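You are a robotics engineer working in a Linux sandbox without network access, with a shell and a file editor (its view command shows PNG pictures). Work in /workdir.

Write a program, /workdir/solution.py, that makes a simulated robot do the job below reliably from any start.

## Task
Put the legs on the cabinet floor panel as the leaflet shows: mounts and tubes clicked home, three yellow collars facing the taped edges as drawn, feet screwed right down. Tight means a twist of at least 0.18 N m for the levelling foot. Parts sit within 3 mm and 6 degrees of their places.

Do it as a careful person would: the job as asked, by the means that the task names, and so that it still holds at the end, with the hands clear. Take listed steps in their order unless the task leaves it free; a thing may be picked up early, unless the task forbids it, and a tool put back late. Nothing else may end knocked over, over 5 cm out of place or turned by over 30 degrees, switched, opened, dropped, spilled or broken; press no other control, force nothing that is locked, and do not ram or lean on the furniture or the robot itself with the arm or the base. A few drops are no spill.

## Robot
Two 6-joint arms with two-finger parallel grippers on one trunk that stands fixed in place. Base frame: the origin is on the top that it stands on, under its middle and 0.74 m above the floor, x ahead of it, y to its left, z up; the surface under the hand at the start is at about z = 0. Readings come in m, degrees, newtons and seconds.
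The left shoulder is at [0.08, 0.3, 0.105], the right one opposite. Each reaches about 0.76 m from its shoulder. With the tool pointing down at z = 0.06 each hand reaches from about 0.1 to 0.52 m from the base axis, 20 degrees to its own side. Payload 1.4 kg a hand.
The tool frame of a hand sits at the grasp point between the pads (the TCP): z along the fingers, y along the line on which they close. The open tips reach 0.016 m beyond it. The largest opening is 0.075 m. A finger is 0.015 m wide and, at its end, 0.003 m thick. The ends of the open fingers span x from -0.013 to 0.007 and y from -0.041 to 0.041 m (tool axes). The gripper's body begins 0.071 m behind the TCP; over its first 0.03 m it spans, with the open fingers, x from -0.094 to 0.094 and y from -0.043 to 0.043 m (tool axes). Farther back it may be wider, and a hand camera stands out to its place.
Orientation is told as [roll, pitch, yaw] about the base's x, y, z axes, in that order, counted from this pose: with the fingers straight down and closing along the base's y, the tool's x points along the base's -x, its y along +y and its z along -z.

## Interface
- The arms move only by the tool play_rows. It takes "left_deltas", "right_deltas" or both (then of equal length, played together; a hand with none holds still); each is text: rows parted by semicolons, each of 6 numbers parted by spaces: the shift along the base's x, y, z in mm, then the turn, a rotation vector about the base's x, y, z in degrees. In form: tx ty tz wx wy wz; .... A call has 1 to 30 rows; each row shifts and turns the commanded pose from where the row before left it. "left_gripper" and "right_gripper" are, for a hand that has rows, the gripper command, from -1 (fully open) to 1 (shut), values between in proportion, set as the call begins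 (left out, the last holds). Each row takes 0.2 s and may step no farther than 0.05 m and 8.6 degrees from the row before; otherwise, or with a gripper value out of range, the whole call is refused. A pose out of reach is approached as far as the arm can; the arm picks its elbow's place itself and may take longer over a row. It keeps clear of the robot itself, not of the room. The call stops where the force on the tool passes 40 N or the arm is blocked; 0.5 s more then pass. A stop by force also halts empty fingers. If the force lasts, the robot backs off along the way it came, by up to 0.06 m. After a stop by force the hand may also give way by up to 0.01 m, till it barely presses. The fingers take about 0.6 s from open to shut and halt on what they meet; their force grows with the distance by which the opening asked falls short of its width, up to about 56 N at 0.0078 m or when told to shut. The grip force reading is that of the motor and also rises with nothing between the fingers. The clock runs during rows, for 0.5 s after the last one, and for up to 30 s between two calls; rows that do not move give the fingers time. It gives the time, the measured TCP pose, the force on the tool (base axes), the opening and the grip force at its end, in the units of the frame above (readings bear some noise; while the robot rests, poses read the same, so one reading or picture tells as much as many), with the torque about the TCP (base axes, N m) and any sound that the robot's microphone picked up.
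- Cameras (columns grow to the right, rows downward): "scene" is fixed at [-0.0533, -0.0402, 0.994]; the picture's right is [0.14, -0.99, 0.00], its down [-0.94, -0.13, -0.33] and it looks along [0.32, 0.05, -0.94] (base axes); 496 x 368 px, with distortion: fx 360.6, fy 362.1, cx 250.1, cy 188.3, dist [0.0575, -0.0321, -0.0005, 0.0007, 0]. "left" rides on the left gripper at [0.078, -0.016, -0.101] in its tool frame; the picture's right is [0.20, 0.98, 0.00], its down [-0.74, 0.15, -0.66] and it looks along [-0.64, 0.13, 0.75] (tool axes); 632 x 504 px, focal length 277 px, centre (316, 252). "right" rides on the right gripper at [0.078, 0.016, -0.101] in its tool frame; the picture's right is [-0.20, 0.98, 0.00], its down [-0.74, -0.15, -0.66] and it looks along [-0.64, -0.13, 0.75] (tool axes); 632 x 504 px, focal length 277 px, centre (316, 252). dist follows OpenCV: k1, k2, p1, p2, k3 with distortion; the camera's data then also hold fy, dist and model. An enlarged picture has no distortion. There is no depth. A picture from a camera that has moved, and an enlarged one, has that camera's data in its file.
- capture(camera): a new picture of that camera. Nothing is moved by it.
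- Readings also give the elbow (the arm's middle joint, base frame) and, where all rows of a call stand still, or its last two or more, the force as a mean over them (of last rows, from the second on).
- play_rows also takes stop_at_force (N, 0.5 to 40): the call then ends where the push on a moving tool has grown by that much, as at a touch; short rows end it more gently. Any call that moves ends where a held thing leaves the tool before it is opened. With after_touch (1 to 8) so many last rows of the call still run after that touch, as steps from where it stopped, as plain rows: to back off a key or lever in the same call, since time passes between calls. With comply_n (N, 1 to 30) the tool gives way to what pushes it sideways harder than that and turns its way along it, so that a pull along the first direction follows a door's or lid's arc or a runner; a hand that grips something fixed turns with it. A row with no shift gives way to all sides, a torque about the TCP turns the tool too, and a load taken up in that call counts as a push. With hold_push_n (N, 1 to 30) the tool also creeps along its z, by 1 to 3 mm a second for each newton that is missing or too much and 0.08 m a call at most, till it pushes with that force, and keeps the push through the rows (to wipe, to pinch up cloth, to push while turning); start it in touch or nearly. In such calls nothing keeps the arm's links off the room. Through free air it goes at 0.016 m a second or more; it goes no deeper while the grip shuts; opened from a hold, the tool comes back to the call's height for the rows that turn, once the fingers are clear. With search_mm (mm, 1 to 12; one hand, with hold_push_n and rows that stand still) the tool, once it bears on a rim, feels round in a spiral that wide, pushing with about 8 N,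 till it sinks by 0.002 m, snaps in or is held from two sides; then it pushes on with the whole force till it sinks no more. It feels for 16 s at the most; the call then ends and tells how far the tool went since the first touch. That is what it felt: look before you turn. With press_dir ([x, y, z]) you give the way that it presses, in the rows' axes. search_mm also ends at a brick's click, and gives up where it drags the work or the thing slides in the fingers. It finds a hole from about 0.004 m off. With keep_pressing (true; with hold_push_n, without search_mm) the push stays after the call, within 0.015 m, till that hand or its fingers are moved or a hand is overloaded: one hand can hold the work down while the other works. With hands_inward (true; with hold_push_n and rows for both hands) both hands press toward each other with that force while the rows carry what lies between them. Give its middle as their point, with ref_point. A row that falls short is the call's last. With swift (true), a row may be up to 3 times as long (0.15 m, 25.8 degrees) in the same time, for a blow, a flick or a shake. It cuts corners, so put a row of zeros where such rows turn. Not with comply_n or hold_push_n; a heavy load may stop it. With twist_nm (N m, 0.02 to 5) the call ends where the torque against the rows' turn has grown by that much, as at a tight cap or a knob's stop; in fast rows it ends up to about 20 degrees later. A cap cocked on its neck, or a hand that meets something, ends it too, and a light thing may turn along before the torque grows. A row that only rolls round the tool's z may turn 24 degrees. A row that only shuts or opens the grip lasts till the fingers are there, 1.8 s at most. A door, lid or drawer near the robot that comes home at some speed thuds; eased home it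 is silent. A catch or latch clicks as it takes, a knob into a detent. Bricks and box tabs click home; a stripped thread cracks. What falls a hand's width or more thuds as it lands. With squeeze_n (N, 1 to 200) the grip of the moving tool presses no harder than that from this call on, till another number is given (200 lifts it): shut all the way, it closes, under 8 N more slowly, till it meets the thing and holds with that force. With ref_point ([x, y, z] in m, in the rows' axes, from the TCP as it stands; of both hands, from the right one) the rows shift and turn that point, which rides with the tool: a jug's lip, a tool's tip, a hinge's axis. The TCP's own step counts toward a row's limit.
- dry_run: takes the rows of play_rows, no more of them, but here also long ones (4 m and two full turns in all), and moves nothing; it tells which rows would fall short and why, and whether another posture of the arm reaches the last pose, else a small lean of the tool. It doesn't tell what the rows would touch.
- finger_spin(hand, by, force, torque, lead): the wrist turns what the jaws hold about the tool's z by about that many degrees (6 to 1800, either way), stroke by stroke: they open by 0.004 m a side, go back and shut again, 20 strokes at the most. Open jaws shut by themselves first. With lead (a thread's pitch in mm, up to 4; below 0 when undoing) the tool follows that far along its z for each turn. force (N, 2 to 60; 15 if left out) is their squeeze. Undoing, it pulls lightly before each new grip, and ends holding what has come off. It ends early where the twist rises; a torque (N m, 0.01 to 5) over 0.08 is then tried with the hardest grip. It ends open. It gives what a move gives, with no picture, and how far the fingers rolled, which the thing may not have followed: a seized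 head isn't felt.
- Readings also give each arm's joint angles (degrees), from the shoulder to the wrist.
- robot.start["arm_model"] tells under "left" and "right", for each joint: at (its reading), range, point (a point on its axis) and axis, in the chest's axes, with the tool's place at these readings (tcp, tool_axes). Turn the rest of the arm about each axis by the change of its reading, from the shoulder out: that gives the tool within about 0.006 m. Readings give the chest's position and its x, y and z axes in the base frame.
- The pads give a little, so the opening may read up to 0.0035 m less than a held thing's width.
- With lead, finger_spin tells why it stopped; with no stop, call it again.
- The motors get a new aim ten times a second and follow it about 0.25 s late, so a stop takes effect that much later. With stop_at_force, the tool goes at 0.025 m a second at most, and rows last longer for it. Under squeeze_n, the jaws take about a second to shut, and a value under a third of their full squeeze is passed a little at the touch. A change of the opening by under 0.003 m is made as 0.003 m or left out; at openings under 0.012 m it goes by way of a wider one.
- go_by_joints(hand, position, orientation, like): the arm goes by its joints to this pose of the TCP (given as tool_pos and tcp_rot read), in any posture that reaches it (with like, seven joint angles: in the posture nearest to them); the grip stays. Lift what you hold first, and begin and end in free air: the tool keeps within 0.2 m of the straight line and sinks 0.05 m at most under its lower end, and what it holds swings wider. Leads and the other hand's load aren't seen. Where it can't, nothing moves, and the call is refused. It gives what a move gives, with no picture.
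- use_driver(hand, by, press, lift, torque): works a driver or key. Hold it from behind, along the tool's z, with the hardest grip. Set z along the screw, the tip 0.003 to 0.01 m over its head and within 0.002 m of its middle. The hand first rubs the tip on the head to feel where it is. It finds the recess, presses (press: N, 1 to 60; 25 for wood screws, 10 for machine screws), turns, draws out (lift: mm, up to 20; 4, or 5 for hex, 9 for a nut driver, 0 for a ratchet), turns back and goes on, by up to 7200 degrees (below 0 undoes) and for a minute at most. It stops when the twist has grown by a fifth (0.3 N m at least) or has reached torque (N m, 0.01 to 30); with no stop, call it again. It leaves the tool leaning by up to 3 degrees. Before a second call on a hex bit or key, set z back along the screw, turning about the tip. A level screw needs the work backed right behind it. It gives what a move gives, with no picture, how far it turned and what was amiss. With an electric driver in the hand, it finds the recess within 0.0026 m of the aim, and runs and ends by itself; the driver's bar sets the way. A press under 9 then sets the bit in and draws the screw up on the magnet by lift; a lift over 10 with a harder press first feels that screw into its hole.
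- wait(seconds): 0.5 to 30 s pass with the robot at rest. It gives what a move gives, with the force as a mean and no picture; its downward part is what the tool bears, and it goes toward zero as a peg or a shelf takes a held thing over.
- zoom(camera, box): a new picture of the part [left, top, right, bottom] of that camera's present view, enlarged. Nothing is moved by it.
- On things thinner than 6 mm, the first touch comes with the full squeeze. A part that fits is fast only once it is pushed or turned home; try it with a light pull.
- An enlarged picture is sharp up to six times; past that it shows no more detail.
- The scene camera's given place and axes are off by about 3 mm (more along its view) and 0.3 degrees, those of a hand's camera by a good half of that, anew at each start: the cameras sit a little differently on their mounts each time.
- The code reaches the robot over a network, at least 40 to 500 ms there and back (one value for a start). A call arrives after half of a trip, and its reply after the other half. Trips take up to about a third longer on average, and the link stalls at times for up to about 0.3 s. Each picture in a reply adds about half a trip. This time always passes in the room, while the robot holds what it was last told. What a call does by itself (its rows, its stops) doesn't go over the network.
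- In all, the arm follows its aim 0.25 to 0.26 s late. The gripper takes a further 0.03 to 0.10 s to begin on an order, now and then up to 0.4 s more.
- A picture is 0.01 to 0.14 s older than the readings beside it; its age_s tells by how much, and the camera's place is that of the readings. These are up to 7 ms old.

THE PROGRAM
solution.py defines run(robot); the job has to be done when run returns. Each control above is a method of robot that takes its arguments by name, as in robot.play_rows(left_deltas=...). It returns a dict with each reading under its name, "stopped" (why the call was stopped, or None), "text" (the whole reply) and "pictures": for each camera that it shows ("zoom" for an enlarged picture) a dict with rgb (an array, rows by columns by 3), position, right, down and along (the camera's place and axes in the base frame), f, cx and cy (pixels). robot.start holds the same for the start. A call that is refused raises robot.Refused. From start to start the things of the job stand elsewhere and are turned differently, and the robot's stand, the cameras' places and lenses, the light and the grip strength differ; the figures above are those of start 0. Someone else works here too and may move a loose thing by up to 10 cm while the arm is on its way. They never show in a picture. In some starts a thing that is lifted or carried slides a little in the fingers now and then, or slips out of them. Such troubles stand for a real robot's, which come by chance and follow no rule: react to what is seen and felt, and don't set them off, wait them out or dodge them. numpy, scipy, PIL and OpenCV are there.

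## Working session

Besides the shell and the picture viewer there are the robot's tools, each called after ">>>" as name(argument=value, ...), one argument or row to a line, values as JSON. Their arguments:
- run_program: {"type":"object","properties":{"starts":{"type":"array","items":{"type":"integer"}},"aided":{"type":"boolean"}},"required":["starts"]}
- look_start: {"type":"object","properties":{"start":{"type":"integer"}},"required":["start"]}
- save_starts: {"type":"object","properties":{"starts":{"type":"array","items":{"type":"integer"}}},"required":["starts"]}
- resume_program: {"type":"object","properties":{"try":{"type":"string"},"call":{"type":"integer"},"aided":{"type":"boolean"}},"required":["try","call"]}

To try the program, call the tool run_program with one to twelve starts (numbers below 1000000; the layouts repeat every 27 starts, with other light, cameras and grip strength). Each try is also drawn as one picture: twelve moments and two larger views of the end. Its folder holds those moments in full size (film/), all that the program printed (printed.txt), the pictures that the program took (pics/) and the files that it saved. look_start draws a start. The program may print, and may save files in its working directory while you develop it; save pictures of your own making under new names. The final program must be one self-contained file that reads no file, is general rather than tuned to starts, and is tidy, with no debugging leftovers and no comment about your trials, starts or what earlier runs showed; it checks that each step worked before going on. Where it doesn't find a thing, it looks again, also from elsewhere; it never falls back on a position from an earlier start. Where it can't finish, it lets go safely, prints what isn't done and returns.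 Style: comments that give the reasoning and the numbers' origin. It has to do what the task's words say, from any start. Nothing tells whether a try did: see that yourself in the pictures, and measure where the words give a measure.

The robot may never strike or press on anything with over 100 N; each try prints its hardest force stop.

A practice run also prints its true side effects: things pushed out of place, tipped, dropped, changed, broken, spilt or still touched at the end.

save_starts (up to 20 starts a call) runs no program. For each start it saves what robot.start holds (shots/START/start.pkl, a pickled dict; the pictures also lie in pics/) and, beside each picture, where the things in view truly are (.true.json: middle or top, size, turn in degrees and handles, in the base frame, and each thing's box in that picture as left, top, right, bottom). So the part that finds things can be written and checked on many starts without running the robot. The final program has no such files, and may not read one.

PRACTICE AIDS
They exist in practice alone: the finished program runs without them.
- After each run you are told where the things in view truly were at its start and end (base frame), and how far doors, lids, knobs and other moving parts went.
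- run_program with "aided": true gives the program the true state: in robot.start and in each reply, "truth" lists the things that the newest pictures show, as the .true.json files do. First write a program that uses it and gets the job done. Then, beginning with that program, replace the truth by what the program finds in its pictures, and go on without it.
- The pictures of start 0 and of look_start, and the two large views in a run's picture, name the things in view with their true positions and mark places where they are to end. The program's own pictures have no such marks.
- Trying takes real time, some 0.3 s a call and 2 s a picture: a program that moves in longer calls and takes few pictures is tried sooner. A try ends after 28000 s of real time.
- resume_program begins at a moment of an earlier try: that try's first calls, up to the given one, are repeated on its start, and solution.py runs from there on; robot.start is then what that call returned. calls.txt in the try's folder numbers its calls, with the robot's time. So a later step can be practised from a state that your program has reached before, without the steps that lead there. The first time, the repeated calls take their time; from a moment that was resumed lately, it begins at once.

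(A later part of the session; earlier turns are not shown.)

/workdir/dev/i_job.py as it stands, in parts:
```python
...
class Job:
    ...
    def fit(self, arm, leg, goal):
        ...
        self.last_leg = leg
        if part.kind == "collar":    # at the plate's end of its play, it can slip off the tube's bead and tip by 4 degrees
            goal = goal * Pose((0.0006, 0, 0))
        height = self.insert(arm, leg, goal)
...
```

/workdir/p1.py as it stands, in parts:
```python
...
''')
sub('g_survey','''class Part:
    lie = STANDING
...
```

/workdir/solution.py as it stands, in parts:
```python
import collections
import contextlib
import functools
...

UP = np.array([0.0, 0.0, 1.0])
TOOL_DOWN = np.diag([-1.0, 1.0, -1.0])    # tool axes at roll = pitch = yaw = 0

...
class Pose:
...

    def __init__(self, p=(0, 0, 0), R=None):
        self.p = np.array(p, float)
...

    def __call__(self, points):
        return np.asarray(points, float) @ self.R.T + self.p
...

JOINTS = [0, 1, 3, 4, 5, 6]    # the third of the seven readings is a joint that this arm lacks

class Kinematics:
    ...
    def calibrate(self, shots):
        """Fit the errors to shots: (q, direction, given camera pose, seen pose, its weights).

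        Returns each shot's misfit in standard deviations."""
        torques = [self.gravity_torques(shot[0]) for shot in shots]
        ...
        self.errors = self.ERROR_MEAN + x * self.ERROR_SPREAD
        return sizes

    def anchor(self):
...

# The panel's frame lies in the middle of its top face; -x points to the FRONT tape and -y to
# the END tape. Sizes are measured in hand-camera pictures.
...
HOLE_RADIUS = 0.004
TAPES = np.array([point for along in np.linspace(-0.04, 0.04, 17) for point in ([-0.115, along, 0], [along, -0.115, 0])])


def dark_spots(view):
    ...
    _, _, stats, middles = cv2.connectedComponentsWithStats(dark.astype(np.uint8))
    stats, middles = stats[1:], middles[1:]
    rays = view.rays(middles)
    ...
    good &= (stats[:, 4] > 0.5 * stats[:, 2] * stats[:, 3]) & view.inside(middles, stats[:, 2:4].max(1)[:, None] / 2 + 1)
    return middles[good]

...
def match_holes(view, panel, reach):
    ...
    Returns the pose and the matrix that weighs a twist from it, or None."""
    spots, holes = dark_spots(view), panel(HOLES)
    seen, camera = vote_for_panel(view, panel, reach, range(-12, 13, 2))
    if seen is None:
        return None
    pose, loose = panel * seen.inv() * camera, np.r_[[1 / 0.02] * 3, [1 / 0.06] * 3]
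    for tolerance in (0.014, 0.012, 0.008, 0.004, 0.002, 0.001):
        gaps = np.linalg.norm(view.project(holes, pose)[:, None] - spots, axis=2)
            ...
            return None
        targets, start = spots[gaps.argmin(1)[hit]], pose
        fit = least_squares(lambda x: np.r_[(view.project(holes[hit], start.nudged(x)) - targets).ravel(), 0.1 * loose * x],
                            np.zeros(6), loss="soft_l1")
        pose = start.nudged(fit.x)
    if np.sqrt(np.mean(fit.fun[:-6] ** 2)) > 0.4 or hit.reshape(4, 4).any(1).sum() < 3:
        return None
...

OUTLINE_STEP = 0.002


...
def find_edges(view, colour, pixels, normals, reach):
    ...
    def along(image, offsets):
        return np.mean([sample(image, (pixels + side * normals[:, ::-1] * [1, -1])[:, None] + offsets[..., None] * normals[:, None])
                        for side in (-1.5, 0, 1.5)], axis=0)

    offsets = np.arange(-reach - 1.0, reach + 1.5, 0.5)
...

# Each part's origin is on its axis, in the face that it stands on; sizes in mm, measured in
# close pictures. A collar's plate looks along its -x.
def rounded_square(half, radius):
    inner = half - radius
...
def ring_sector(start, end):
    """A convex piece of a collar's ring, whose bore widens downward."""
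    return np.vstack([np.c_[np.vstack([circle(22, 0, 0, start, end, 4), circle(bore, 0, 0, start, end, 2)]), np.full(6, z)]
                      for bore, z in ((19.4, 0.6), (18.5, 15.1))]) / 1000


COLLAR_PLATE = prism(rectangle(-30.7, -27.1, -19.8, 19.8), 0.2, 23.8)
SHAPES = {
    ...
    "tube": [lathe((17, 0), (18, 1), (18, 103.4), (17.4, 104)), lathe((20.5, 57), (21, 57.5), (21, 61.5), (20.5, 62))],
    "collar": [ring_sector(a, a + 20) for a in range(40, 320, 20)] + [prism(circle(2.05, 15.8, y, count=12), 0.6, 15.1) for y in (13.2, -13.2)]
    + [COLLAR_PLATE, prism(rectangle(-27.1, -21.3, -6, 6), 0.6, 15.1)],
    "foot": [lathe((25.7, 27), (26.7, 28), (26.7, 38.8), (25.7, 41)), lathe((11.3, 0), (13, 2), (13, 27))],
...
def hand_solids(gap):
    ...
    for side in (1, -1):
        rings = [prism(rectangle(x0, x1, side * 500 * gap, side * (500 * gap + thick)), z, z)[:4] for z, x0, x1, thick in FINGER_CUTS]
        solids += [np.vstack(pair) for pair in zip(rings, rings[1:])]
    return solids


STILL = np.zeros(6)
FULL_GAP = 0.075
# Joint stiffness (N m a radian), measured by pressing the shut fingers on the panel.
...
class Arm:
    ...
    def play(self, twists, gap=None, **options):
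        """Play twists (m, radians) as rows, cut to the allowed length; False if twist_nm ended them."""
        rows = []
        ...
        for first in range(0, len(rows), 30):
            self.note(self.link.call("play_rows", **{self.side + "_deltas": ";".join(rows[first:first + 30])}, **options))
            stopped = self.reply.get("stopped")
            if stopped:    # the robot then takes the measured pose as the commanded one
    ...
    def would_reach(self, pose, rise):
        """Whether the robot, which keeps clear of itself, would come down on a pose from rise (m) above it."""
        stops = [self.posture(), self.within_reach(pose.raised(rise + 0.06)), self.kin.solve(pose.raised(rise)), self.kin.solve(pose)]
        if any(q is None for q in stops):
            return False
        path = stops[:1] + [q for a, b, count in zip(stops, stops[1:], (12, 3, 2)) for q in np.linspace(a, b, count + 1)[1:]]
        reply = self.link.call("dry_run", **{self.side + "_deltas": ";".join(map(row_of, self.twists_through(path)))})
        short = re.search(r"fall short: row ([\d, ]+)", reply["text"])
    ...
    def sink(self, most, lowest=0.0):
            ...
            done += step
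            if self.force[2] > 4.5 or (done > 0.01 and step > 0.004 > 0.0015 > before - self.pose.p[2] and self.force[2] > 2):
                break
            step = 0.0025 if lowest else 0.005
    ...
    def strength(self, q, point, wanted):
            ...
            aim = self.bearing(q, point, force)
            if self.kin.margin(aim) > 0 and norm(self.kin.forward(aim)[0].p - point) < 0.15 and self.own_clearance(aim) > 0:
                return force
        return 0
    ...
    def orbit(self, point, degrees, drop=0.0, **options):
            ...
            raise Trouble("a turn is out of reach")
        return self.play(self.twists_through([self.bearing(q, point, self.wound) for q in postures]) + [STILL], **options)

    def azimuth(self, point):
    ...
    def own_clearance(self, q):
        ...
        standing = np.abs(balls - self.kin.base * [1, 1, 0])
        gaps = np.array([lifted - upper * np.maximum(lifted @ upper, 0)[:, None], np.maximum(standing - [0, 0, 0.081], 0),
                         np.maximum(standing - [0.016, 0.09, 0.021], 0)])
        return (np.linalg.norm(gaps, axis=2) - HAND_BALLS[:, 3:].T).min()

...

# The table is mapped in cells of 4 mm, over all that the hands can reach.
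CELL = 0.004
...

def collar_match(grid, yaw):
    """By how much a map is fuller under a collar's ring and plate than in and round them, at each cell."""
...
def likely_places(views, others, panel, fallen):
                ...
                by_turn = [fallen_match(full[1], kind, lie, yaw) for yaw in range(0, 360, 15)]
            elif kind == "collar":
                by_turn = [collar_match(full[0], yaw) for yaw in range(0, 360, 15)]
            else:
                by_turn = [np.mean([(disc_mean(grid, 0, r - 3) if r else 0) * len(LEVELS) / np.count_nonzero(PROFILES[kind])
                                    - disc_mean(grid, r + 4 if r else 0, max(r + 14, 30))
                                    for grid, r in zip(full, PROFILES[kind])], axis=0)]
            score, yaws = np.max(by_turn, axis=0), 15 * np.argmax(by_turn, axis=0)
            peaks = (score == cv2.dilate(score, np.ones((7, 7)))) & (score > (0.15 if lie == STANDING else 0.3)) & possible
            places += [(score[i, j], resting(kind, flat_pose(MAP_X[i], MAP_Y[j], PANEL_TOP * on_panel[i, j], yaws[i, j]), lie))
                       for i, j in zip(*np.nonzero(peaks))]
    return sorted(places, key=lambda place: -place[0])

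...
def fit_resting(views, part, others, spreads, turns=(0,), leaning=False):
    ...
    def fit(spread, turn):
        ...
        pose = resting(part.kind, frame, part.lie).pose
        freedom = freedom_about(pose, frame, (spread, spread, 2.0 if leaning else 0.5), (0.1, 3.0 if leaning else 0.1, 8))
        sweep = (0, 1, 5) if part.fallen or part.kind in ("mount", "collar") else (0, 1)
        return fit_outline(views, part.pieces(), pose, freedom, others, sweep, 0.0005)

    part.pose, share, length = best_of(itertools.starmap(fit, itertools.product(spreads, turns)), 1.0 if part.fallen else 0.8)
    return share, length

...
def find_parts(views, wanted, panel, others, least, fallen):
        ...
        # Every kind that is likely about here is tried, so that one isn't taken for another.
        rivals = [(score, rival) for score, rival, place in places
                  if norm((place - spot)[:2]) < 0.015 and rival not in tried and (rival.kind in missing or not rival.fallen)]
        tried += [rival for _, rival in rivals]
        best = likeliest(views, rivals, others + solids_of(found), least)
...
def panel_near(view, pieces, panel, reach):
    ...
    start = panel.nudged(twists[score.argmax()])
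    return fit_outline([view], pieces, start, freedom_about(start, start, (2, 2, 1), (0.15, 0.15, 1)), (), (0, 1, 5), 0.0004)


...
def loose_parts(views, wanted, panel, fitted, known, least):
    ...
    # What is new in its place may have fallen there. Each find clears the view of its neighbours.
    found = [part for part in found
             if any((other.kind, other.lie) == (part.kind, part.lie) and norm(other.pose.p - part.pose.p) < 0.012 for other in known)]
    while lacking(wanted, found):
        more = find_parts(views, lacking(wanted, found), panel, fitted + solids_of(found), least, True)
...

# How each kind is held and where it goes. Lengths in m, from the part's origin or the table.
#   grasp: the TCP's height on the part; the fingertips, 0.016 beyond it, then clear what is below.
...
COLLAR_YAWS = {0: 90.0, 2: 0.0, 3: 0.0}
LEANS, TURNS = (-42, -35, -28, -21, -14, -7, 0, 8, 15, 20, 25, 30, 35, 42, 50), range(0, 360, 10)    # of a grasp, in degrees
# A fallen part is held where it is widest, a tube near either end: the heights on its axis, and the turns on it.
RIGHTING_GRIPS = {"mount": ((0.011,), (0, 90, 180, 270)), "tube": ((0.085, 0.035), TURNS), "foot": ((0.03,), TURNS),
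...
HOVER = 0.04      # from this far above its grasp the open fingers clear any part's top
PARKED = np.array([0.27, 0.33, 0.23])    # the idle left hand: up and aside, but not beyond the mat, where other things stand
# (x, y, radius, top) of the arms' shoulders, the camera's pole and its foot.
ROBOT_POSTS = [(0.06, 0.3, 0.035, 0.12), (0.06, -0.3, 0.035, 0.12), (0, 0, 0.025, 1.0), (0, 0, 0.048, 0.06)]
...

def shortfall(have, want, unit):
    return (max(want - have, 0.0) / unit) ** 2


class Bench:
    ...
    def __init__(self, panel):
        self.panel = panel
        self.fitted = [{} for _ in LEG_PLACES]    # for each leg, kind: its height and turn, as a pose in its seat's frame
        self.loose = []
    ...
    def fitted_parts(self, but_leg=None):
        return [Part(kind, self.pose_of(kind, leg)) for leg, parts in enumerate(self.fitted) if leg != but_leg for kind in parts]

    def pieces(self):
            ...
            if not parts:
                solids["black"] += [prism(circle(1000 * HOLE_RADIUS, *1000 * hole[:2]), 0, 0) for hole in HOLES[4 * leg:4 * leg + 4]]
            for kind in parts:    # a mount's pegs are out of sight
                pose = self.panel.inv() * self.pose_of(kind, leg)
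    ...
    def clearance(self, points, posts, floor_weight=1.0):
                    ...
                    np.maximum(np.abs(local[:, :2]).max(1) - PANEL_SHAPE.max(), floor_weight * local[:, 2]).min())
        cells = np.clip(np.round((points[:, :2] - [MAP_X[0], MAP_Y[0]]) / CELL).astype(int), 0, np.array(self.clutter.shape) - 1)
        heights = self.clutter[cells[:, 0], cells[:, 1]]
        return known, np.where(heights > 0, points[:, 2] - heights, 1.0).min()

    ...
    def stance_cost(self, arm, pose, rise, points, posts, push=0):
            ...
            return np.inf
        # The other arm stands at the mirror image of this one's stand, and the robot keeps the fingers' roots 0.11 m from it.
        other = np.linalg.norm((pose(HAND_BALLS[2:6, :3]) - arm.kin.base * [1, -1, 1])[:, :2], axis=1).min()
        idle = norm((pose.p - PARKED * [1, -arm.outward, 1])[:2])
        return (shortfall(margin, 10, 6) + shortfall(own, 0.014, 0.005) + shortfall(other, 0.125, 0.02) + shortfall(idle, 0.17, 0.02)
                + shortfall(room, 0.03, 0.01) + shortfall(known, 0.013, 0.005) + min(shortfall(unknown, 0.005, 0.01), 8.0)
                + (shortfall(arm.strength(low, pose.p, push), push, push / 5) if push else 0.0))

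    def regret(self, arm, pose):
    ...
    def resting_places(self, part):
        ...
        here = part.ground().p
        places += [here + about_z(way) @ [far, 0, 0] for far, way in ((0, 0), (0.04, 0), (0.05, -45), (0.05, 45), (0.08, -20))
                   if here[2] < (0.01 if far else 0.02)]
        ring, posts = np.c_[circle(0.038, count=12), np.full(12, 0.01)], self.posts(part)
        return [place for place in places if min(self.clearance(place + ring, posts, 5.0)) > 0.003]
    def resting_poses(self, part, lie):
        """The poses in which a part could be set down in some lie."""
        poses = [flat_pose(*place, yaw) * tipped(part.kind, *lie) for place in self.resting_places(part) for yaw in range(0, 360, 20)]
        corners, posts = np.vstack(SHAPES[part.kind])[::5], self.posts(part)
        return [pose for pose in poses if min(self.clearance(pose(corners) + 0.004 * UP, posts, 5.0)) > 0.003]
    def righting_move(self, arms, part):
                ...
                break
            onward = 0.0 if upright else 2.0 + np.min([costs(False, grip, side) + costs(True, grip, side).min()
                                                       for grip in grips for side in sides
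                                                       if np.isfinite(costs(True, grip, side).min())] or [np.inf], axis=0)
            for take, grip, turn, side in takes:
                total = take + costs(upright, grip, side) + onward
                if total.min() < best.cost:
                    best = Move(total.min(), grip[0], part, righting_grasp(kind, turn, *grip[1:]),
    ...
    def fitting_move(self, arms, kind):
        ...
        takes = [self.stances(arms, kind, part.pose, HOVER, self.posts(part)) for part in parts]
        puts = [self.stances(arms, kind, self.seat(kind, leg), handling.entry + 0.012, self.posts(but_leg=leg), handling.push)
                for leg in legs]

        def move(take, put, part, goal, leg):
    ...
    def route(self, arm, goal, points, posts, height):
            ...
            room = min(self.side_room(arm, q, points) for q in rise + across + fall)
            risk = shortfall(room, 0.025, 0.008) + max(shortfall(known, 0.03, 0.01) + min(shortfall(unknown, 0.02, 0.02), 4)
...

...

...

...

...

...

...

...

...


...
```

```bash
cd /workdir && mkdir -p old && cp -r dev old/dev_2340 && cat > p3.py <<'E'
from ed import *
# a_geom
sub('a_geom','import collections\n','''"""Fit four legs to a cabinet's floor panel, in the leaflet's order.

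Mounts and tubes are pressed in until their catches are heard, three collars are slid on facing
the taped edges, and the feet are screwed down until the twist rises.

The arms are soft and their readings are off by millimetres and degrees, while the parts go in
with about a millimetre of play. So all is measured with the hands' cameras: the panel's holes
show each arm's errors, and just before a part goes in, both it and the panel are measured again
by their outlines. Job.work always takes the first step that is still wanting, so a dropped or
moved part, or a catch that has let go, is dealt with by looking again and carrying on.

Lengths are in m and angles in degrees (those of joints and twists in radians) unless told otherwise.
"""
import collections
''')
sub('a_geom','UP = np.array([0.0, 0.0, 1.0])\n','# ---- Geometry ----\n\nUP = np.array([0.0, 0.0, 1.0])\n')
sub('b_kin','JOINTS = [0, 1, 3, 4, 5, 6] ','# ---- An arm\'s kinematics and errors ----\n\nJOINTS = [0, 1, 3, 4, 5, 6] ')
# c_holes
sub('c_holes',"# The panel's frame lies in","# ---- Finding the bare panel by its holes and tapes ----\n\n# The panel's frame lies in")
sub('c_holes','''TAPES = np.array([point for along in np.linspace(-0.04, 0.04, 17) for point in ([-0.115, along, 0], [along, -0.115, 0])])
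''','''TAPES = np.array([point for along in np.linspace(-0.04, 0.04, 17)
                  for point in ([-0.115, along, 0], [along, -0.115, 0])])
''')
between('c_holes','''    stats, middles = stats[1:], middles[1:]''','''    return middles[good]''','''    sides, pixels, middles = stats[1:, 2:4], stats[1:, 4], middles[1:]
    downward = np.maximum(-view.rays(middles)[:, 2], 1e-3)
    area = np.pi * (HOLE_RADIUS * view.f * downward / (view.pose.p[2] - PANEL_TOP)) ** 2 * downward
    good = (pixels > 0.5 * area) & (pixels < 1.7 * area + 8) & (pixels > 6)
    good &= (pixels > 0.5 * sides.prod(1)) & view.inside(middles, sides.max(1)[:, None] / 2 + 1)    # round and whole
''')
sub('c_holes','''        targets, start = spots[gaps.argmin(1)[hit]], pose
        fit = least_squares(lambda x: np.r_[(view.project(holes[hit], start.nudged(x)) - targets).ravel(), 0.1 * loose * x],
                            np.zeros(6), loss="soft_l1")
        pose = start.nudged(fit.x)
''','''        fit = least_squares(misfit, np.zeros(6), loss="soft_l1", args=(pose, holes[hit], spots[gaps.argmin(1)[hit]]))
        pose = pose.nudged(fit.x)
''')
sub('c_holes','''    spots, holes = dark_spots(view), panel(HOLES)
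''','''    def misfit(twist, start, points, pixels):    # with a slight pull toward the start, for when the holes are few
        return np.r_[(view.project(points, start.nudged(twist)) - pixels).ravel(), 5 * twist[:3], 5 / 3 * twist[3:]]

    spots, holes = dark_spots(view), panel(HOLES)
''')
sub('c_holes','''    pose, loose = panel * seen.inv() * camera, np.r_[[1 / 0.02] * 3, [1 / 0.06] * 3]
''','''    pose = panel * seen.inv() * camera
''')
# d_fit
sub('d_fit','OUTLINE_STEP = 0.002\n','# ---- Fitting outlines to pictures ----\n\nOUTLINE_STEP = 0.002    # between the points at which an outline is compared with a picture\n')
sub('d_fit','''        return np.mean([sample(image, (pixels + side * normals[:, ::-1] * [1, -1])[:, None] + offsets[..., None] * normals[:, None])
                        for side in (-1.5, 0, 1.5)], axis=0)
''','''        line, tangents = pixels[:, None] + offsets[..., None] * normals[:, None], normals[:, None, ::-1] * [1, -1]
        return np.mean([sample(image, line + side * tangents) for side in (-1.5, 0, 1.5)], axis=0)
''')
# e_parts
sub('e_parts','''# Each part's origin is on its axis, in the face that it stands on; sizes in mm, measured in
# close pictures. A collar's plate looks along its -x.
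def rounded''','''# ---- The shapes of the parts and the hand ----

def rounded''')
sub('e_parts','''    return np.vstack([np.c_[np.vstack([circle(22, 0, 0, start, end, 4), circle(bore, 0, 0, start, end, 2)]), np.full(6, z)]
                      for bore, z in ((19.4, 0.6), (18.5, 15.1))]) / 1000


COLLAR_PLATE''','''    outside = circle(22, 0, 0, start, end, 4)
    return np.vstack([np.c_[np.vstack([outside, circle(bore, 0, 0, start, end, 2)]), np.full(6, z)]
                      for bore, z in ((19.4, 0.6), (18.5, 15.1))]) / 1000


# Each part's origin is on its axis, in the face that it stands on; sizes in mm, measured in
# close pictures. A collar's plate looks along its -x.
COLLAR_PLATE''')
sub('e_parts','''    "collar": [ring_sector(a, a + 20) for a in range(40, 320, 20)] + [prism''','''    "collar": [ring_sector(a, a + 20) for a in range(40, 320, 20)]
    + [prism''')
sub('e_parts','''        rings = [prism(rectangle(x0, x1, side * 500 * gap, side * (500 * gap + thick)), z, z)[:4] for z, x0, x1, thick in FINGER_CUTS]
''','''        rings = [prism(rectangle(x0, x1, side * 500 * gap, side * (500 * gap + thick)), z, z)[:4]
                 for z, x0, x1, thick in FINGER_CUTS]
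''')
# f_arm
sub('f_arm','STILL = np.zeros(6)\n','# ---- Moving an arm ----\n\nSTILL = np.zeros(6)\n')
sub('f_arm','''            self.note(self.link.call("play_rows", **{self.side + "_deltas": ";".join(rows[first:first + 30])}, **options))
''','''            options[self.side + "_deltas"] = ";".join(rows[first:first + 30])
            self.note(self.link.call("play_rows", **options))
''')
sub('f_arm','''        stops = [self.posture(), self.within_reach(pose.raised(rise + 0.06)), self.kin.solve(pose.raised(rise)), self.kin.solve(pose)]
''','''        stops = [self.posture(), self.within_reach(pose.raised(rise + 0.06)),
                 self.kin.solve(pose.raised(rise)), self.kin.solve(pose)]
''')
sub('f_arm','''        path = stops[:1] + [q for a, b, count in zip(stops, stops[1:], (12, 3, 2)) for q in np.linspace(a, b, count + 1)[1:]]
''','''        # Twelve rows only lead there; it is the last three that have to be reached.
        path = stops[:1] + [q for a, b, count in zip(stops, stops[1:], (12, 3, 2))
                            for q in np.linspace(a, b, count + 1)[1:]]
''')
sub('f_arm','''            if self.force[2] > 4.5 or (done > 0.01 and step > 0.004 > 0.0015 > before - self.pose.p[2] and self.force[2] > 2):
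''','''            stalled = done > 0.01 and step > 0.004 and before - self.pose.p[2] < 0.0015
            if self.force[2] > (2 if stalled else 4.5):    # friction alone reads up to about 4 N
''')
sub('f_arm','''            if self.kin.margin(aim) > 0 and norm(self.kin.forward(aim)[0].p - point) < 0.15 and self.own_clearance(aim) > 0:
''','''            beyond = norm(self.kin.forward(aim)[0].p - point)
            if self.kin.margin(aim) > 0 and beyond < 0.15 and self.own_clearance(aim) > 0:
''')
sub('f_arm','''        return self.play(self.twists_through([self.bearing(q, point, self.wound) for q in postures]) + [STILL], **options)
''','''        aims = [self.bearing(q, point, self.wound) for q in postures]
        return self.play(self.twists_through(aims) + [STILL], **options)
''')
sub('f_arm','''        gaps = np.array([lifted - upper * np.maximum(lifted @ upper, 0)[:, None], np.maximum(standing - [0, 0, 0.081], 0),
                         np.maximum''','''        gaps = np.array([lifted - upper * np.maximum(lifted @ upper, 0)[:, None],
                         np.maximum(standing - [0, 0, 0.081], 0),
                         np.maximum''')
sub('f_arm','''        """Play twists (m, radians) as rows, cut to the allowed length; False if twist_nm ended them."""''','''        """Play twists as rows, cut to the allowed 0.05 m and 8.6 degrees; False if twist_nm ended them."""''')
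# g_survey
sub('g_survey','# The table is mapped in cells','# ---- Finding the loose parts and what else is on the table ----\n\n# The table is mapped in cells')
sub('g_survey','''                by_turn = [np.mean([(disc_mean(grid, 0, r - 3) if r else 0) * len(LEVELS) / np.count_nonzero(PROFILES[kind])
                                    - disc_mean(grid, r + 4 if r else 0, max(r + 14, 30))
                                    for grid, r in zip(full, PROFILES[kind])], axis=0)]
            score, yaws = np.max(by_turn, axis=0), 15 * np.argmax(by_turn, axis=0)
            peaks = (score == cv2.dilate(score, np.ones((7, 7)))) & (score > (0.15 if lie == STANDING else 0.3)) & possible
            places += [(score[i, j], resting(kind, flat_pose(MAP_X[i], MAP_Y[j], PANEL_TOP * on_panel[i, j], yaws[i, j]), lie))
                       for i, j in zip(*np.nonzero(peaks))]
''','''                by_turn = [profile_match(full, PROFILES[kind])]
            score, yaws = np.max(by_turn, axis=0), 15 * np.argmax(by_turn, axis=0)
            peaks = (score == cv2.dilate(score, np.ones((7, 7)))) & (score > (0.15 if lie == STANDING else 0.3))
            for i, j in np.argwhere(peaks & possible):
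                ground = flat_pose(MAP_X[i], MAP_Y[j], PANEL_TOP * on_panel[i, j], yaws[i, j])
                places.append((score[i, j], resting(kind, ground, lie)))
''')
sub('g_survey','''def collar_match(grid, yaw):''','''def profile_match(grids, radii):
    """By how much the maps of all LEVELS are fuller within a standing part's radii than round them, at each cell."""
    within = [disc_mean(grid, 0, r - 3) for grid, r in zip(grids, radii) if r]
    around = [disc_mean(grid, r + 4 if r else 0, max(r + 14, 30)) for grid, r in zip(grids, radii)]
    return np.mean(within, axis=0) - np.mean(around, axis=0)


def collar_match(grid, yaw):''')
sub('g_survey','''        freedom = freedom_about(pose, frame, (spread, spread, 2.0 if leaning else 0.5), (0.1, 3.0 if leaning else 0.1, 8))
''','''        lift, lean = (2.0, 3.0) if leaning else (0.5, 0.1)
        freedom = freedom_about(pose, frame, (spread, spread, lift), (0.1, lean, 8))
''')
sub('g_survey','''    part.pose, share, length = best_of(itertools.starmap(fit, itertools.product(spreads, turns)), 1.0 if part.fallen else 0.8)
''','''    fits = (fit(spread, turn) for spread in spreads for turn in turns)
    part.pose, share, length = best_of(fits, 1.0 if part.fallen else 0.8)
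''')
sub('g_survey','''        rivals = [(score, rival) for score, rival, place in places
                  if norm((place - spot)[:2]) < 0.015 and rival not in tried and (rival.kind in missing or not rival.fallen)]
''','''        rivals = [(score, rival) for score, rival, place in places if norm((place - spot)[:2]) < 0.015
                  and rival not in tried and (rival.kind in missing or not rival.fallen)]
''')
sub('g_survey','''    return fit_outline([view], pieces, start, freedom_about(start, start, (2, 2, 1), (0.15, 0.15, 1)), (), (0, 1, 5), 0.0004)
''','''    freedom = freedom_about(start, start, (2, 2, 1), (0.15, 0.15, 1))
    return fit_outline([view], pieces, start, freedom, (), (0, 1, 5), 0.0004)
''')
sub('g_survey','''    found = [part for part in found
             if any((other.kind, other.lie) == (part.kind, part.lie) and norm(other.pose.p - part.pose.p) < 0.012 for other in known)]
''','''    found = [part for part in found if any((other.kind, other.lie) == (part.kind, part.lie)
                                           and norm(other.pose.p - part.pose.p) < 0.012 for other in known)]
''')
# h_plan
sub('h_plan','# How each kind is held and where','# ---- Choosing arms, grasps and routes ----\n\n# How each kind is held and where')
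sub('h_plan','''LEANS, TURNS = (-42, -35, -28, -21, -14, -7, 0, 8, 15, 20, 25, 30, 35, 42, 50), range(0, 360, 10)    # of a grasp, in degrees
''','''LEANS = (-42, -35, -28, -21, -14, -7, 0, 8, 15, 20, 25, 30, 35, 42, 50)    # of a grasp, from straight down
TURNS = range(0, 360, 10)    # of a grasp, about the part's axis
''')
sub('h_plan','''PARKED = np.array([0.27, 0.33, 0.23])    # the idle left hand: up and aside, but not beyond the mat, where other things stand
''','''# The idle left hand: up and aside, but not beyond the mat, where other things stand.
PARKED = np.array([0.27, 0.33, 0.23])
''')
sub('h_plan','''# for each leg, kind: its height and turn, as a pose in its seat's frame''','''# for each leg, {kind: its pose in its seat's frame}''')
sub('h_plan','''        return [Part(kind, self.pose_of(kind, leg)) for leg, parts in enumerate(self.fitted) if leg != but_leg for kind in parts]
''','''        return [Part(kind, self.pose_of(kind, leg)) for leg in range(4) if leg != but_leg for kind in self.fitted[leg]]
''')
sub('h_plan','''0, 0) for hole in HOLES[4 * leg:4 * leg + 4]]''','''0, 0)
                                    for hole in HOLES[4 * leg:4 * leg + 4]]''')
sub('h_plan','''        cells = np.clip(np.round((points[:, :2] - [MAP_X[0], MAP_Y[0]]) / CELL).astype(int), 0, np.array(self.clutter.shape) - 1)
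        heights = self.clutter[cells[:, 0], cells[:, 1]]
''','''        cells = np.round((points[:, :2] - [MAP_X[0], MAP_Y[0]]) / CELL).astype(int)
        heights = self.clutter[tuple(np.clip(cells, 0, np.array(self.clutter.shape) - 1).T)]
''')
sub('h_plan','''        # The other arm stands at the mirror image of this one's stand, and the robot keeps the fingers' roots 0.11 m from it.
''','''        # The other arm's stand mirrors this one's, and the robot keeps the fingers' roots 0.11 m from it.
''')
sub('h_plan','''        return (shortfall(margin, 10, 6) + shortfall(own, 0.014, 0.005) + shortfall(other, 0.125, 0.02) + shortfall(idle, 0.17, 0.02)
                + shortfall(room, 0.03, 0.01) + shortfall(known, 0.013, 0.005) + min(shortfall(unknown, 0.005, 0.01), 8.0)
''','''        return (shortfall(margin, 10, 6) + shortfall(own, 0.014, 0.005) + shortfall(other, 0.125, 0.02)
                + shortfall(idle, 0.17, 0.02) + shortfall(room, 0.03, 0.01)
                + shortfall(known, 0.013, 0.005) + min(shortfall(unknown, 0.005, 0.01), 8.0)
''')
sub('h_plan','''def shortfall(have, want, unit):
''','''def shortfall(have, want, unit):
    """A cost that is 0 where there is enough and 1 where a unit is missing."""
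''')
sub('h_plan','''        places += [here + about_z(way) @ [far, 0, 0] for far, way in ((0, 0), (0.04, 0), (0.05, -45), (0.05, 45), (0.08, -20))
                   if here[2] < (0.01 if far else 0.02)]
''','''        nearby = ((0, 0), (0.04, 0), (0.05, -45), (0.05, 45), (0.08, -20))
        places += [here + about_z(way) @ [far, 0, 0] for far, way in nearby if here[2] < (0.01 if far else 0.02)]
''')
sub('h_plan','''* tipped(part.kind, *lie) for place in self.resting_places(part) for yaw in range(0, 360, 20)]''','''* tipped(part.kind, *lie)
                 for place in self.resting_places(part) for yaw in range(0, 360, 20)]''')
sub('h_plan','''            onward = 0.0 if upright else 2.0 + np.min([costs(False, grip, side) + costs(True, grip, side).min()
                                                       for grip in grips for side in sides
                                                       if np.isfinite(costs(True, grip, side).min())] or [np.inf], axis=0)
''','''            onward = 0.0
            if not upright:    # a second move has to follow
                seconds = [costs(False, grip, side) + costs(True, grip, side).min()
                           for grip in grips for side in sides if np.isfinite(costs(True, grip, side).min())]
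                onward = 2.0 + np.min(seconds or [np.inf], axis=0)
''')
sub('h_plan','''        puts = [self.stances(arms, kind, self.seat(kind, leg), handling.entry + 0.012, self.posts(but_leg=leg), handling.push)
                for leg in legs]
''','''        rise = handling.entry + 0.012
        puts = [self.stances(arms, kind, self.seat(kind, leg), rise, self.posts(but_leg=leg), handling.push)
                for leg in legs]
''')
sub('h_plan','''            risk = shortfall(room, 0.025, 0.008) + max(shortfall(known, 0.03, 0.01) + min(shortfall(unknown, 0.02, 0.02), 4)
                                                       for known, unknown in gaps)
''','''            risk = max(shortfall(known, 0.03, 0.01) + min(shortfall(unknown, 0.02, 0.02), 4) for known, unknown in gaps)
            risk += shortfall(room, 0.025, 0.008)
''')
sub('h_plan','''        gap = np.max([np.interp(z, cuts, fronts) - x, x - np.interp(z, cuts, backs), z - cuts[-1]], axis=0)[abs(y) > 21].min(initial=20)
''','''        gaps = np.max([np.interp(z, cuts, fronts) - x, x - np.interp(z, cuts, backs), z - cuts[-1]], axis=0)
        gap = gaps[abs(y) > 21].min(initial=20)
''')
# i_job
sub('i_job','TALLEST = 0.11 ','# ---- The job ----\n\nTALLEST = 0.11 ')
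sub('i_job','''(3, 0), (-3, 0), (0, 0), (2, 2), (-2, -2), (2, -2), (-2, 2)]''','''(3, 0), (-3, 0),
        (0, 0), (2, 2), (-2, -2), (2, -2), (-2, 2)]''')
sub('i_job','''least sure along itself, and the chamfers take up a good millimetre.''','''least sure along itself, and the chamfers take up a good millimetre. Each (0, 0) begins with a new look.''')
sub('i_job','''        self.bench = Bench(flat_pose(0.32, 0.09, PANEL_TOP))    # where the search for the panel begins
''','''        self.bench = Bench(flat_pose(0.32, 0.09, PANEL_TOP))    # only where the search begins: in both hands' reach
''')
sub('i_job','''            points, lowest = np.vstack([points, arm.hold(np.vstack(SHAPES[arm.part.kind])[::3])]), min(arm.pose.p[2], goal.p[2])
''','''            points = np.vstack([points, arm.hold(np.vstack(SHAPES[arm.part.kind])[::3])])
            lowest = min(arm.pose.p[2], goal.p[2])
''')
sub('i_job','''        """Take an empty hand to one (arm, pose) after another, leaving out those that it can't get to; yields the arm."""
        for arm, pose in itertools.islice(((arm, pose) for arm, pose in stations if not arm.part and self.way(arm, pose, FULL_GAP)), most):
''','''        """Take an empty hand to one (arm, pose) after another, so far as it can get there; yields the arm."""
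        possible = ((arm, pose) for arm, pose in stations if not arm.part and self.way(arm, pose, FULL_GAP))
        for arm, pose in itertools.islice(possible, most):
''')
sub('i_job','''            pose, share, _ = best_of((panel_near(view, bench.pieces(), bench.panel, reach) for reach in (0.006, 0.12)), 0.7)
''','''            fits = (panel_near(view, bench.pieces(), bench.panel, reach) for reach in (0.006, 0.12))
            pose, share, _ = best_of(fits, 0.7)
''')
sub('i_job','''        others = solids_of(bench.loose)
        for spread in (2.0, 5.0):
            freedom = freedom_about(bench.panel, bench.seat("mount", leg), (spread, spread, 1), (0.15, 0.15, 0.4 * spread))
''','''        others, seat = solids_of(bench.loose), bench.seat("mount", leg)
        for spread in (2.0, 5.0):
            freedom = freedom_about(bench.panel, seat, (spread, spread, 1), (0.15, 0.15, 0.4 * spread))
''')
sub('i_job','''        if part.kind == "collar":    # at the plate's end of its play, it can slip off the tube's bead and tip by 4 degrees
''','''        # At the plate's end of its play, a collar can slip off the tube's bead and tip by 4 degrees.
        if part.kind == "collar":
''')
sub('i_job','''            costs = np.array([np.max([np.roll(costs, turn // 10, axis=2) for turn in range(-swing, swing + 1, 10)], axis=0)
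                              + 150 / max(swing, 10) for swing in swings])
''','''            costs = np.array([np.max([np.roll(costs, k, axis=2) for k in range(-swing // 10, swing // 10 + 1)], axis=0)
                              + 150 / max(swing, 10) for swing in swings])
''')
between('i_job','''            log('   stance',''','''        raise Trouble(f"a {kind} is out of reach")''','''            log('   stance', self.arms[a].side, LEANS[b], 10 * k, swings[s], round(costs.min(), 1))
            arm, swing = self.arms[a], swings[s]
            if all(self.gets_to(arm, pose * grasp_on(kind, TURNS[k] + end, LEANS[b]), 0.01) for end in {-swing, swing}):
                return arm, grasp_on(kind, TURNS[k], LEANS[b]), swing
''')
between('i_job','''        others = solids_of(Part(name, seen * bench.pose_of(name, other))''','''        if kind == "collar":
            others.append''','''        # The feet overhang all else, and parts of its own colour merge with it.
        others = solids_of(Part(name, seen * bench.pose_of(name, other))
                           for other in range(4) for name in bench.fitted[other]
                           if (name, other) != (kind, leg) and (name == "foot" or COLOURS[name] == COLOURS[kind]))
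''')
sub('i_job','''        if not -55 < left <= 0 and not self.turn_foot(arm, leg, axis, min(left + 5, room) if left > 0 else room, twist_nm=0.24):
            room, start, self.turned[leg] = room - (self.turned[leg] - start), FREE_TURN + 5, FREE_TURN + 5
            arm.bear(axis, STEADYING)
        # The wrist adds 0.17 N m for each degree that the foot doesn't follow. Binding takes 0.3 N m.
        for _ in range(50):
            if not -55 < FREE_TURN - self.turned[leg] <= 0 or self.turned[leg] - start > room + 3:
                break
''','''        degrees = min(left + 5, room) if left > 0 else room
        if not self.nearly_down(leg) and not self.turn_foot(arm, leg, axis, degrees, twist_nm=0.24):
            room -= self.turned[leg] - start
            start = self.turned[leg] = FREE_TURN + 5
            arm.bear(axis, STEADYING)
        # The wrist adds 0.17 N m for each degree that the foot doesn't follow. Binding takes 0.3 N m
        # and the joints' friction up to 0.15, so a reading of 0.42 is well over the 0.18 asked for.
        for _ in range(50):
            if not self.nearly_down(leg) or self.turned[leg] - start > room + 3:
                break
''')
sub('i_job','''    def stroke(self, arm, leg, axis, room):''','''    def nearly_down(self, leg):
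        """Whether, by the count of its turns, a foot is about to bind."""
        return FREE_TURN <= self.turned[leg] < FREE_TURN + 55

    def stroke(self, arm, leg, axis, room):''')
sub('i_job','''        costs = [bench.stance_cost(arm, pose * arm.hold.inv(), 0.025, points, posts) + bench.regret(arm, pose * arm.hold.inv())
                 for pose in poses]
''','''        tools = [pose * arm.hold.inv() for pose in poses]
        costs = [bench.stance_cost(arm, tool, 0.025, points, posts) + bench.regret(arm, tool) for tool in tools]
''')
between('i_job','''    def finish(self):''','''def run(robot):''','''    def finish(self):
        """Put down what is held, take the hands clear and tell how the job stands."""
        for arm in self.arms:
            for _ in range(2):
                with contextlib.suppress(Trouble):
                    if arm.part:
                        self.put_back(arm)
            with contextlib.suppress(Trouble):
                if arm.part:    # no good place was found for it, so it goes onto whatever is below
                    arm.sink(0.25)
            with contextlib.suppress(Trouble):
                if arm.part:
                    self.let_go(arm)
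                else:
                    arm.grip(arm.opening)
            with contextlib.suppress(Trouble):
                self.park(arm)
        faults = sorted(self.doubts | {fault for fault, _, _ in self.wanting()})
        if faults:
            print(f"Not done: {'; '.join(faults)}.")
        else:
            print("Done: four legs are clicked home, with their collars and tight feet.")


''')
sub('i_job','''        if self.repeats > 1:    # surveys have shown twice over what this check took for gone
''','''        if self.repeats > 1:    # the check below is misled if looking round keeps finding the part that it misses
''')
sub('i_job','    # The job\n','    # The order of the work\n')
E
python3 p3.py; grep -n '.\{121,\}' dev/[a-j]_*.py | grep -v ": *log(\|: *save(" | cut -c5-; sh bx.sh; python3 -c "import ast;ast.parse(open('solution.py').read())"
```

```text
(no output)
```

```bash
cd /workdir && cat > fin.py <<'E'
"""Final build: dev sources without the logging lines."""
import glob,re,ast,sys,builtins
s=''.join(open(f).read() for f in sorted(glob.glob('/workdir/dev/[a-j]_*.py')))
s=''.join(l for l in s.splitlines(True) if not re.match(r'\s*(log|save|save_all|checkpoint)\(',l))
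for a,b in [('misfits = arm.kin.calibrate','arm.kin.calibrate'),
            ('''its weights).

        Returns each shot's misfit in standard deviations."""''','its weights)."""'),
            ('        return sizes\n',''),
            ('pose, share, length = best_of(map(fit','pose, share, _ = best_of(map(fit'),
            ('''pose, share, length = best_of((fit_outline([view], part.pieces(), start, freedom, others, (2, 5), 0.0002)
                                       for''','''pose, share, _ = best_of((fit_outline([view], part.pieces(), start, freedom, others, (2, 5), 0.0002)
                                  for'''),
            ('for attempt, aim in enumerate(AIMS):','for aim in AIMS:')]:
    assert s.count(a)==1,a; s=s.replace(a,b)
t=ast.parse(s)
for f in ast.walk(t):
    if isinstance(f,ast.FunctionDef):
        st={n.id for n in ast.walk(f) if isinstance(n,ast.Name) and isinstance(n.ctx,ast.Store)}|{a.arg for a in f.args.args}
        ld={n.id for n in ast.walk(f) if isinstance(n,ast.Name) and isinstance(n.ctx,ast.Load)}
        if st-ld-{'_','self'}: print('unused in',f.name,st-ld-{'_','self'})
ld={n.id for n in ast.walk(t) if isinstance(n,ast.Name) and isinstance(n.ctx,ast.Load)}
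at={n.attr for n in ast.walk(t) if isinstance(n,ast.Attribute) and isinstance(n.ctx,ast.Load)}
st={n.id for n in ast.walk(t) if isinstance(n,ast.Name) and isinstance(n.ctx,ast.Store)}|{n.name for n in ast.walk(t) if isinstance(n,(ast.FunctionDef,ast.ClassDef))}
imp={(a.asname or a.name) for n in ast.walk(t) if isinstance(n,(ast.Import,ast.ImportFrom)) for a in n.names}
args={a.arg for n in ast.walk(t) if isinstance(n,ast.arguments) for a in n.args+[n.vararg,n.kwarg] if a}|{n.name for n in ast.walk(t) if isinstance(n,ast.ExceptHandler)}
print('never used:',sorted((st|imp)-ld-at-{'_','run','__init__','__mul__','__call__'}))
print('attributes never read:',sorted({n.attr for n in ast.walk(t) if isinstance(n,ast.Attribute) and isinstance(n.ctx,ast.Store)}-at))
print('undefined:',sorted(ld-st-imp-args-set(dir(builtins))))
open(sys.argv[1] if len(sys.argv)>1 else '/workdir/solution.py','w').write(s); print(len(s.splitlines()),'lines')
E
python3 fin.py /tmp/final.py; grep -n -i "start [0-9]\|trial\|earlier\|runs\b\|try\b\|tries" /tmp/final.py | grep -v "try:" | head -20
```

```text
never used: []
attributes never read: []
undefined: []
2254 lines
25:# ---- Geometry ----
543:            trials = np.tile(x, (9 ** len(sweep), 1))
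544:            trials[:, list(sweep)] += list(itertools.product(np.linspace(-span, span, 9), repeat=len(sweep)))
545:            score = sweep_outline(outlines, start, trials @ freedom, width) - 0.1 * (trials ** 2).sum(1)
546:            x, span, width = trials[score.argmax()], span / 3, width / 2
773:    def settle(self, pose, tolerance=0.001, tries=4, off_centre=1.0):
777:        for attempt in range(tries + 3):    # the last three only if it is still far off
780:            if attempt >= tries and self.miss(pose) < tolerance + 0.003:
1230:#   period: its symmetry (degrees).   seat: its height when home.
1233:Handling = collections.namedtuple("Handling", "grasp opening width period seat entry push")
1470:        rise = handling.entry + 0.012
1598:FREE_TURN = 1048    # degrees that a foot runs freely; it begins to bind at 1066 and stops at 1080
1851:        entry, self.stance = HANDLING[part.kind].entry, (arm.side, goal * arm.hold.inv())
1852:        self.travel(arm, (goal * arm.hold.inv()).raised(entry + 0.02))
1855:                arm.settle((goal * arm.hold.inv()).raised(entry + 0.012), 0.002)
1859:            arm.settle((goal * arm.hold.inv()).shifted(aside).raised(entry + 0.003), 0.0008, 5)
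1862:            sunk = arm.sink(entry + 0.003, lowest if part.kind == "foot" else 0.0)
1864:            if height < entry - max(0.0045, 0.25 * entry):
2119:                                and self.gets_to(move.arm, move.goal * move.grasp, HANDLING[kind].entry + 0.012)):
```

```bash
cd /workdir && sed -i 's/\btrials\b/guesses/g' dev/d_fit.py && sh bx.sh
```

```text
(no output)
```

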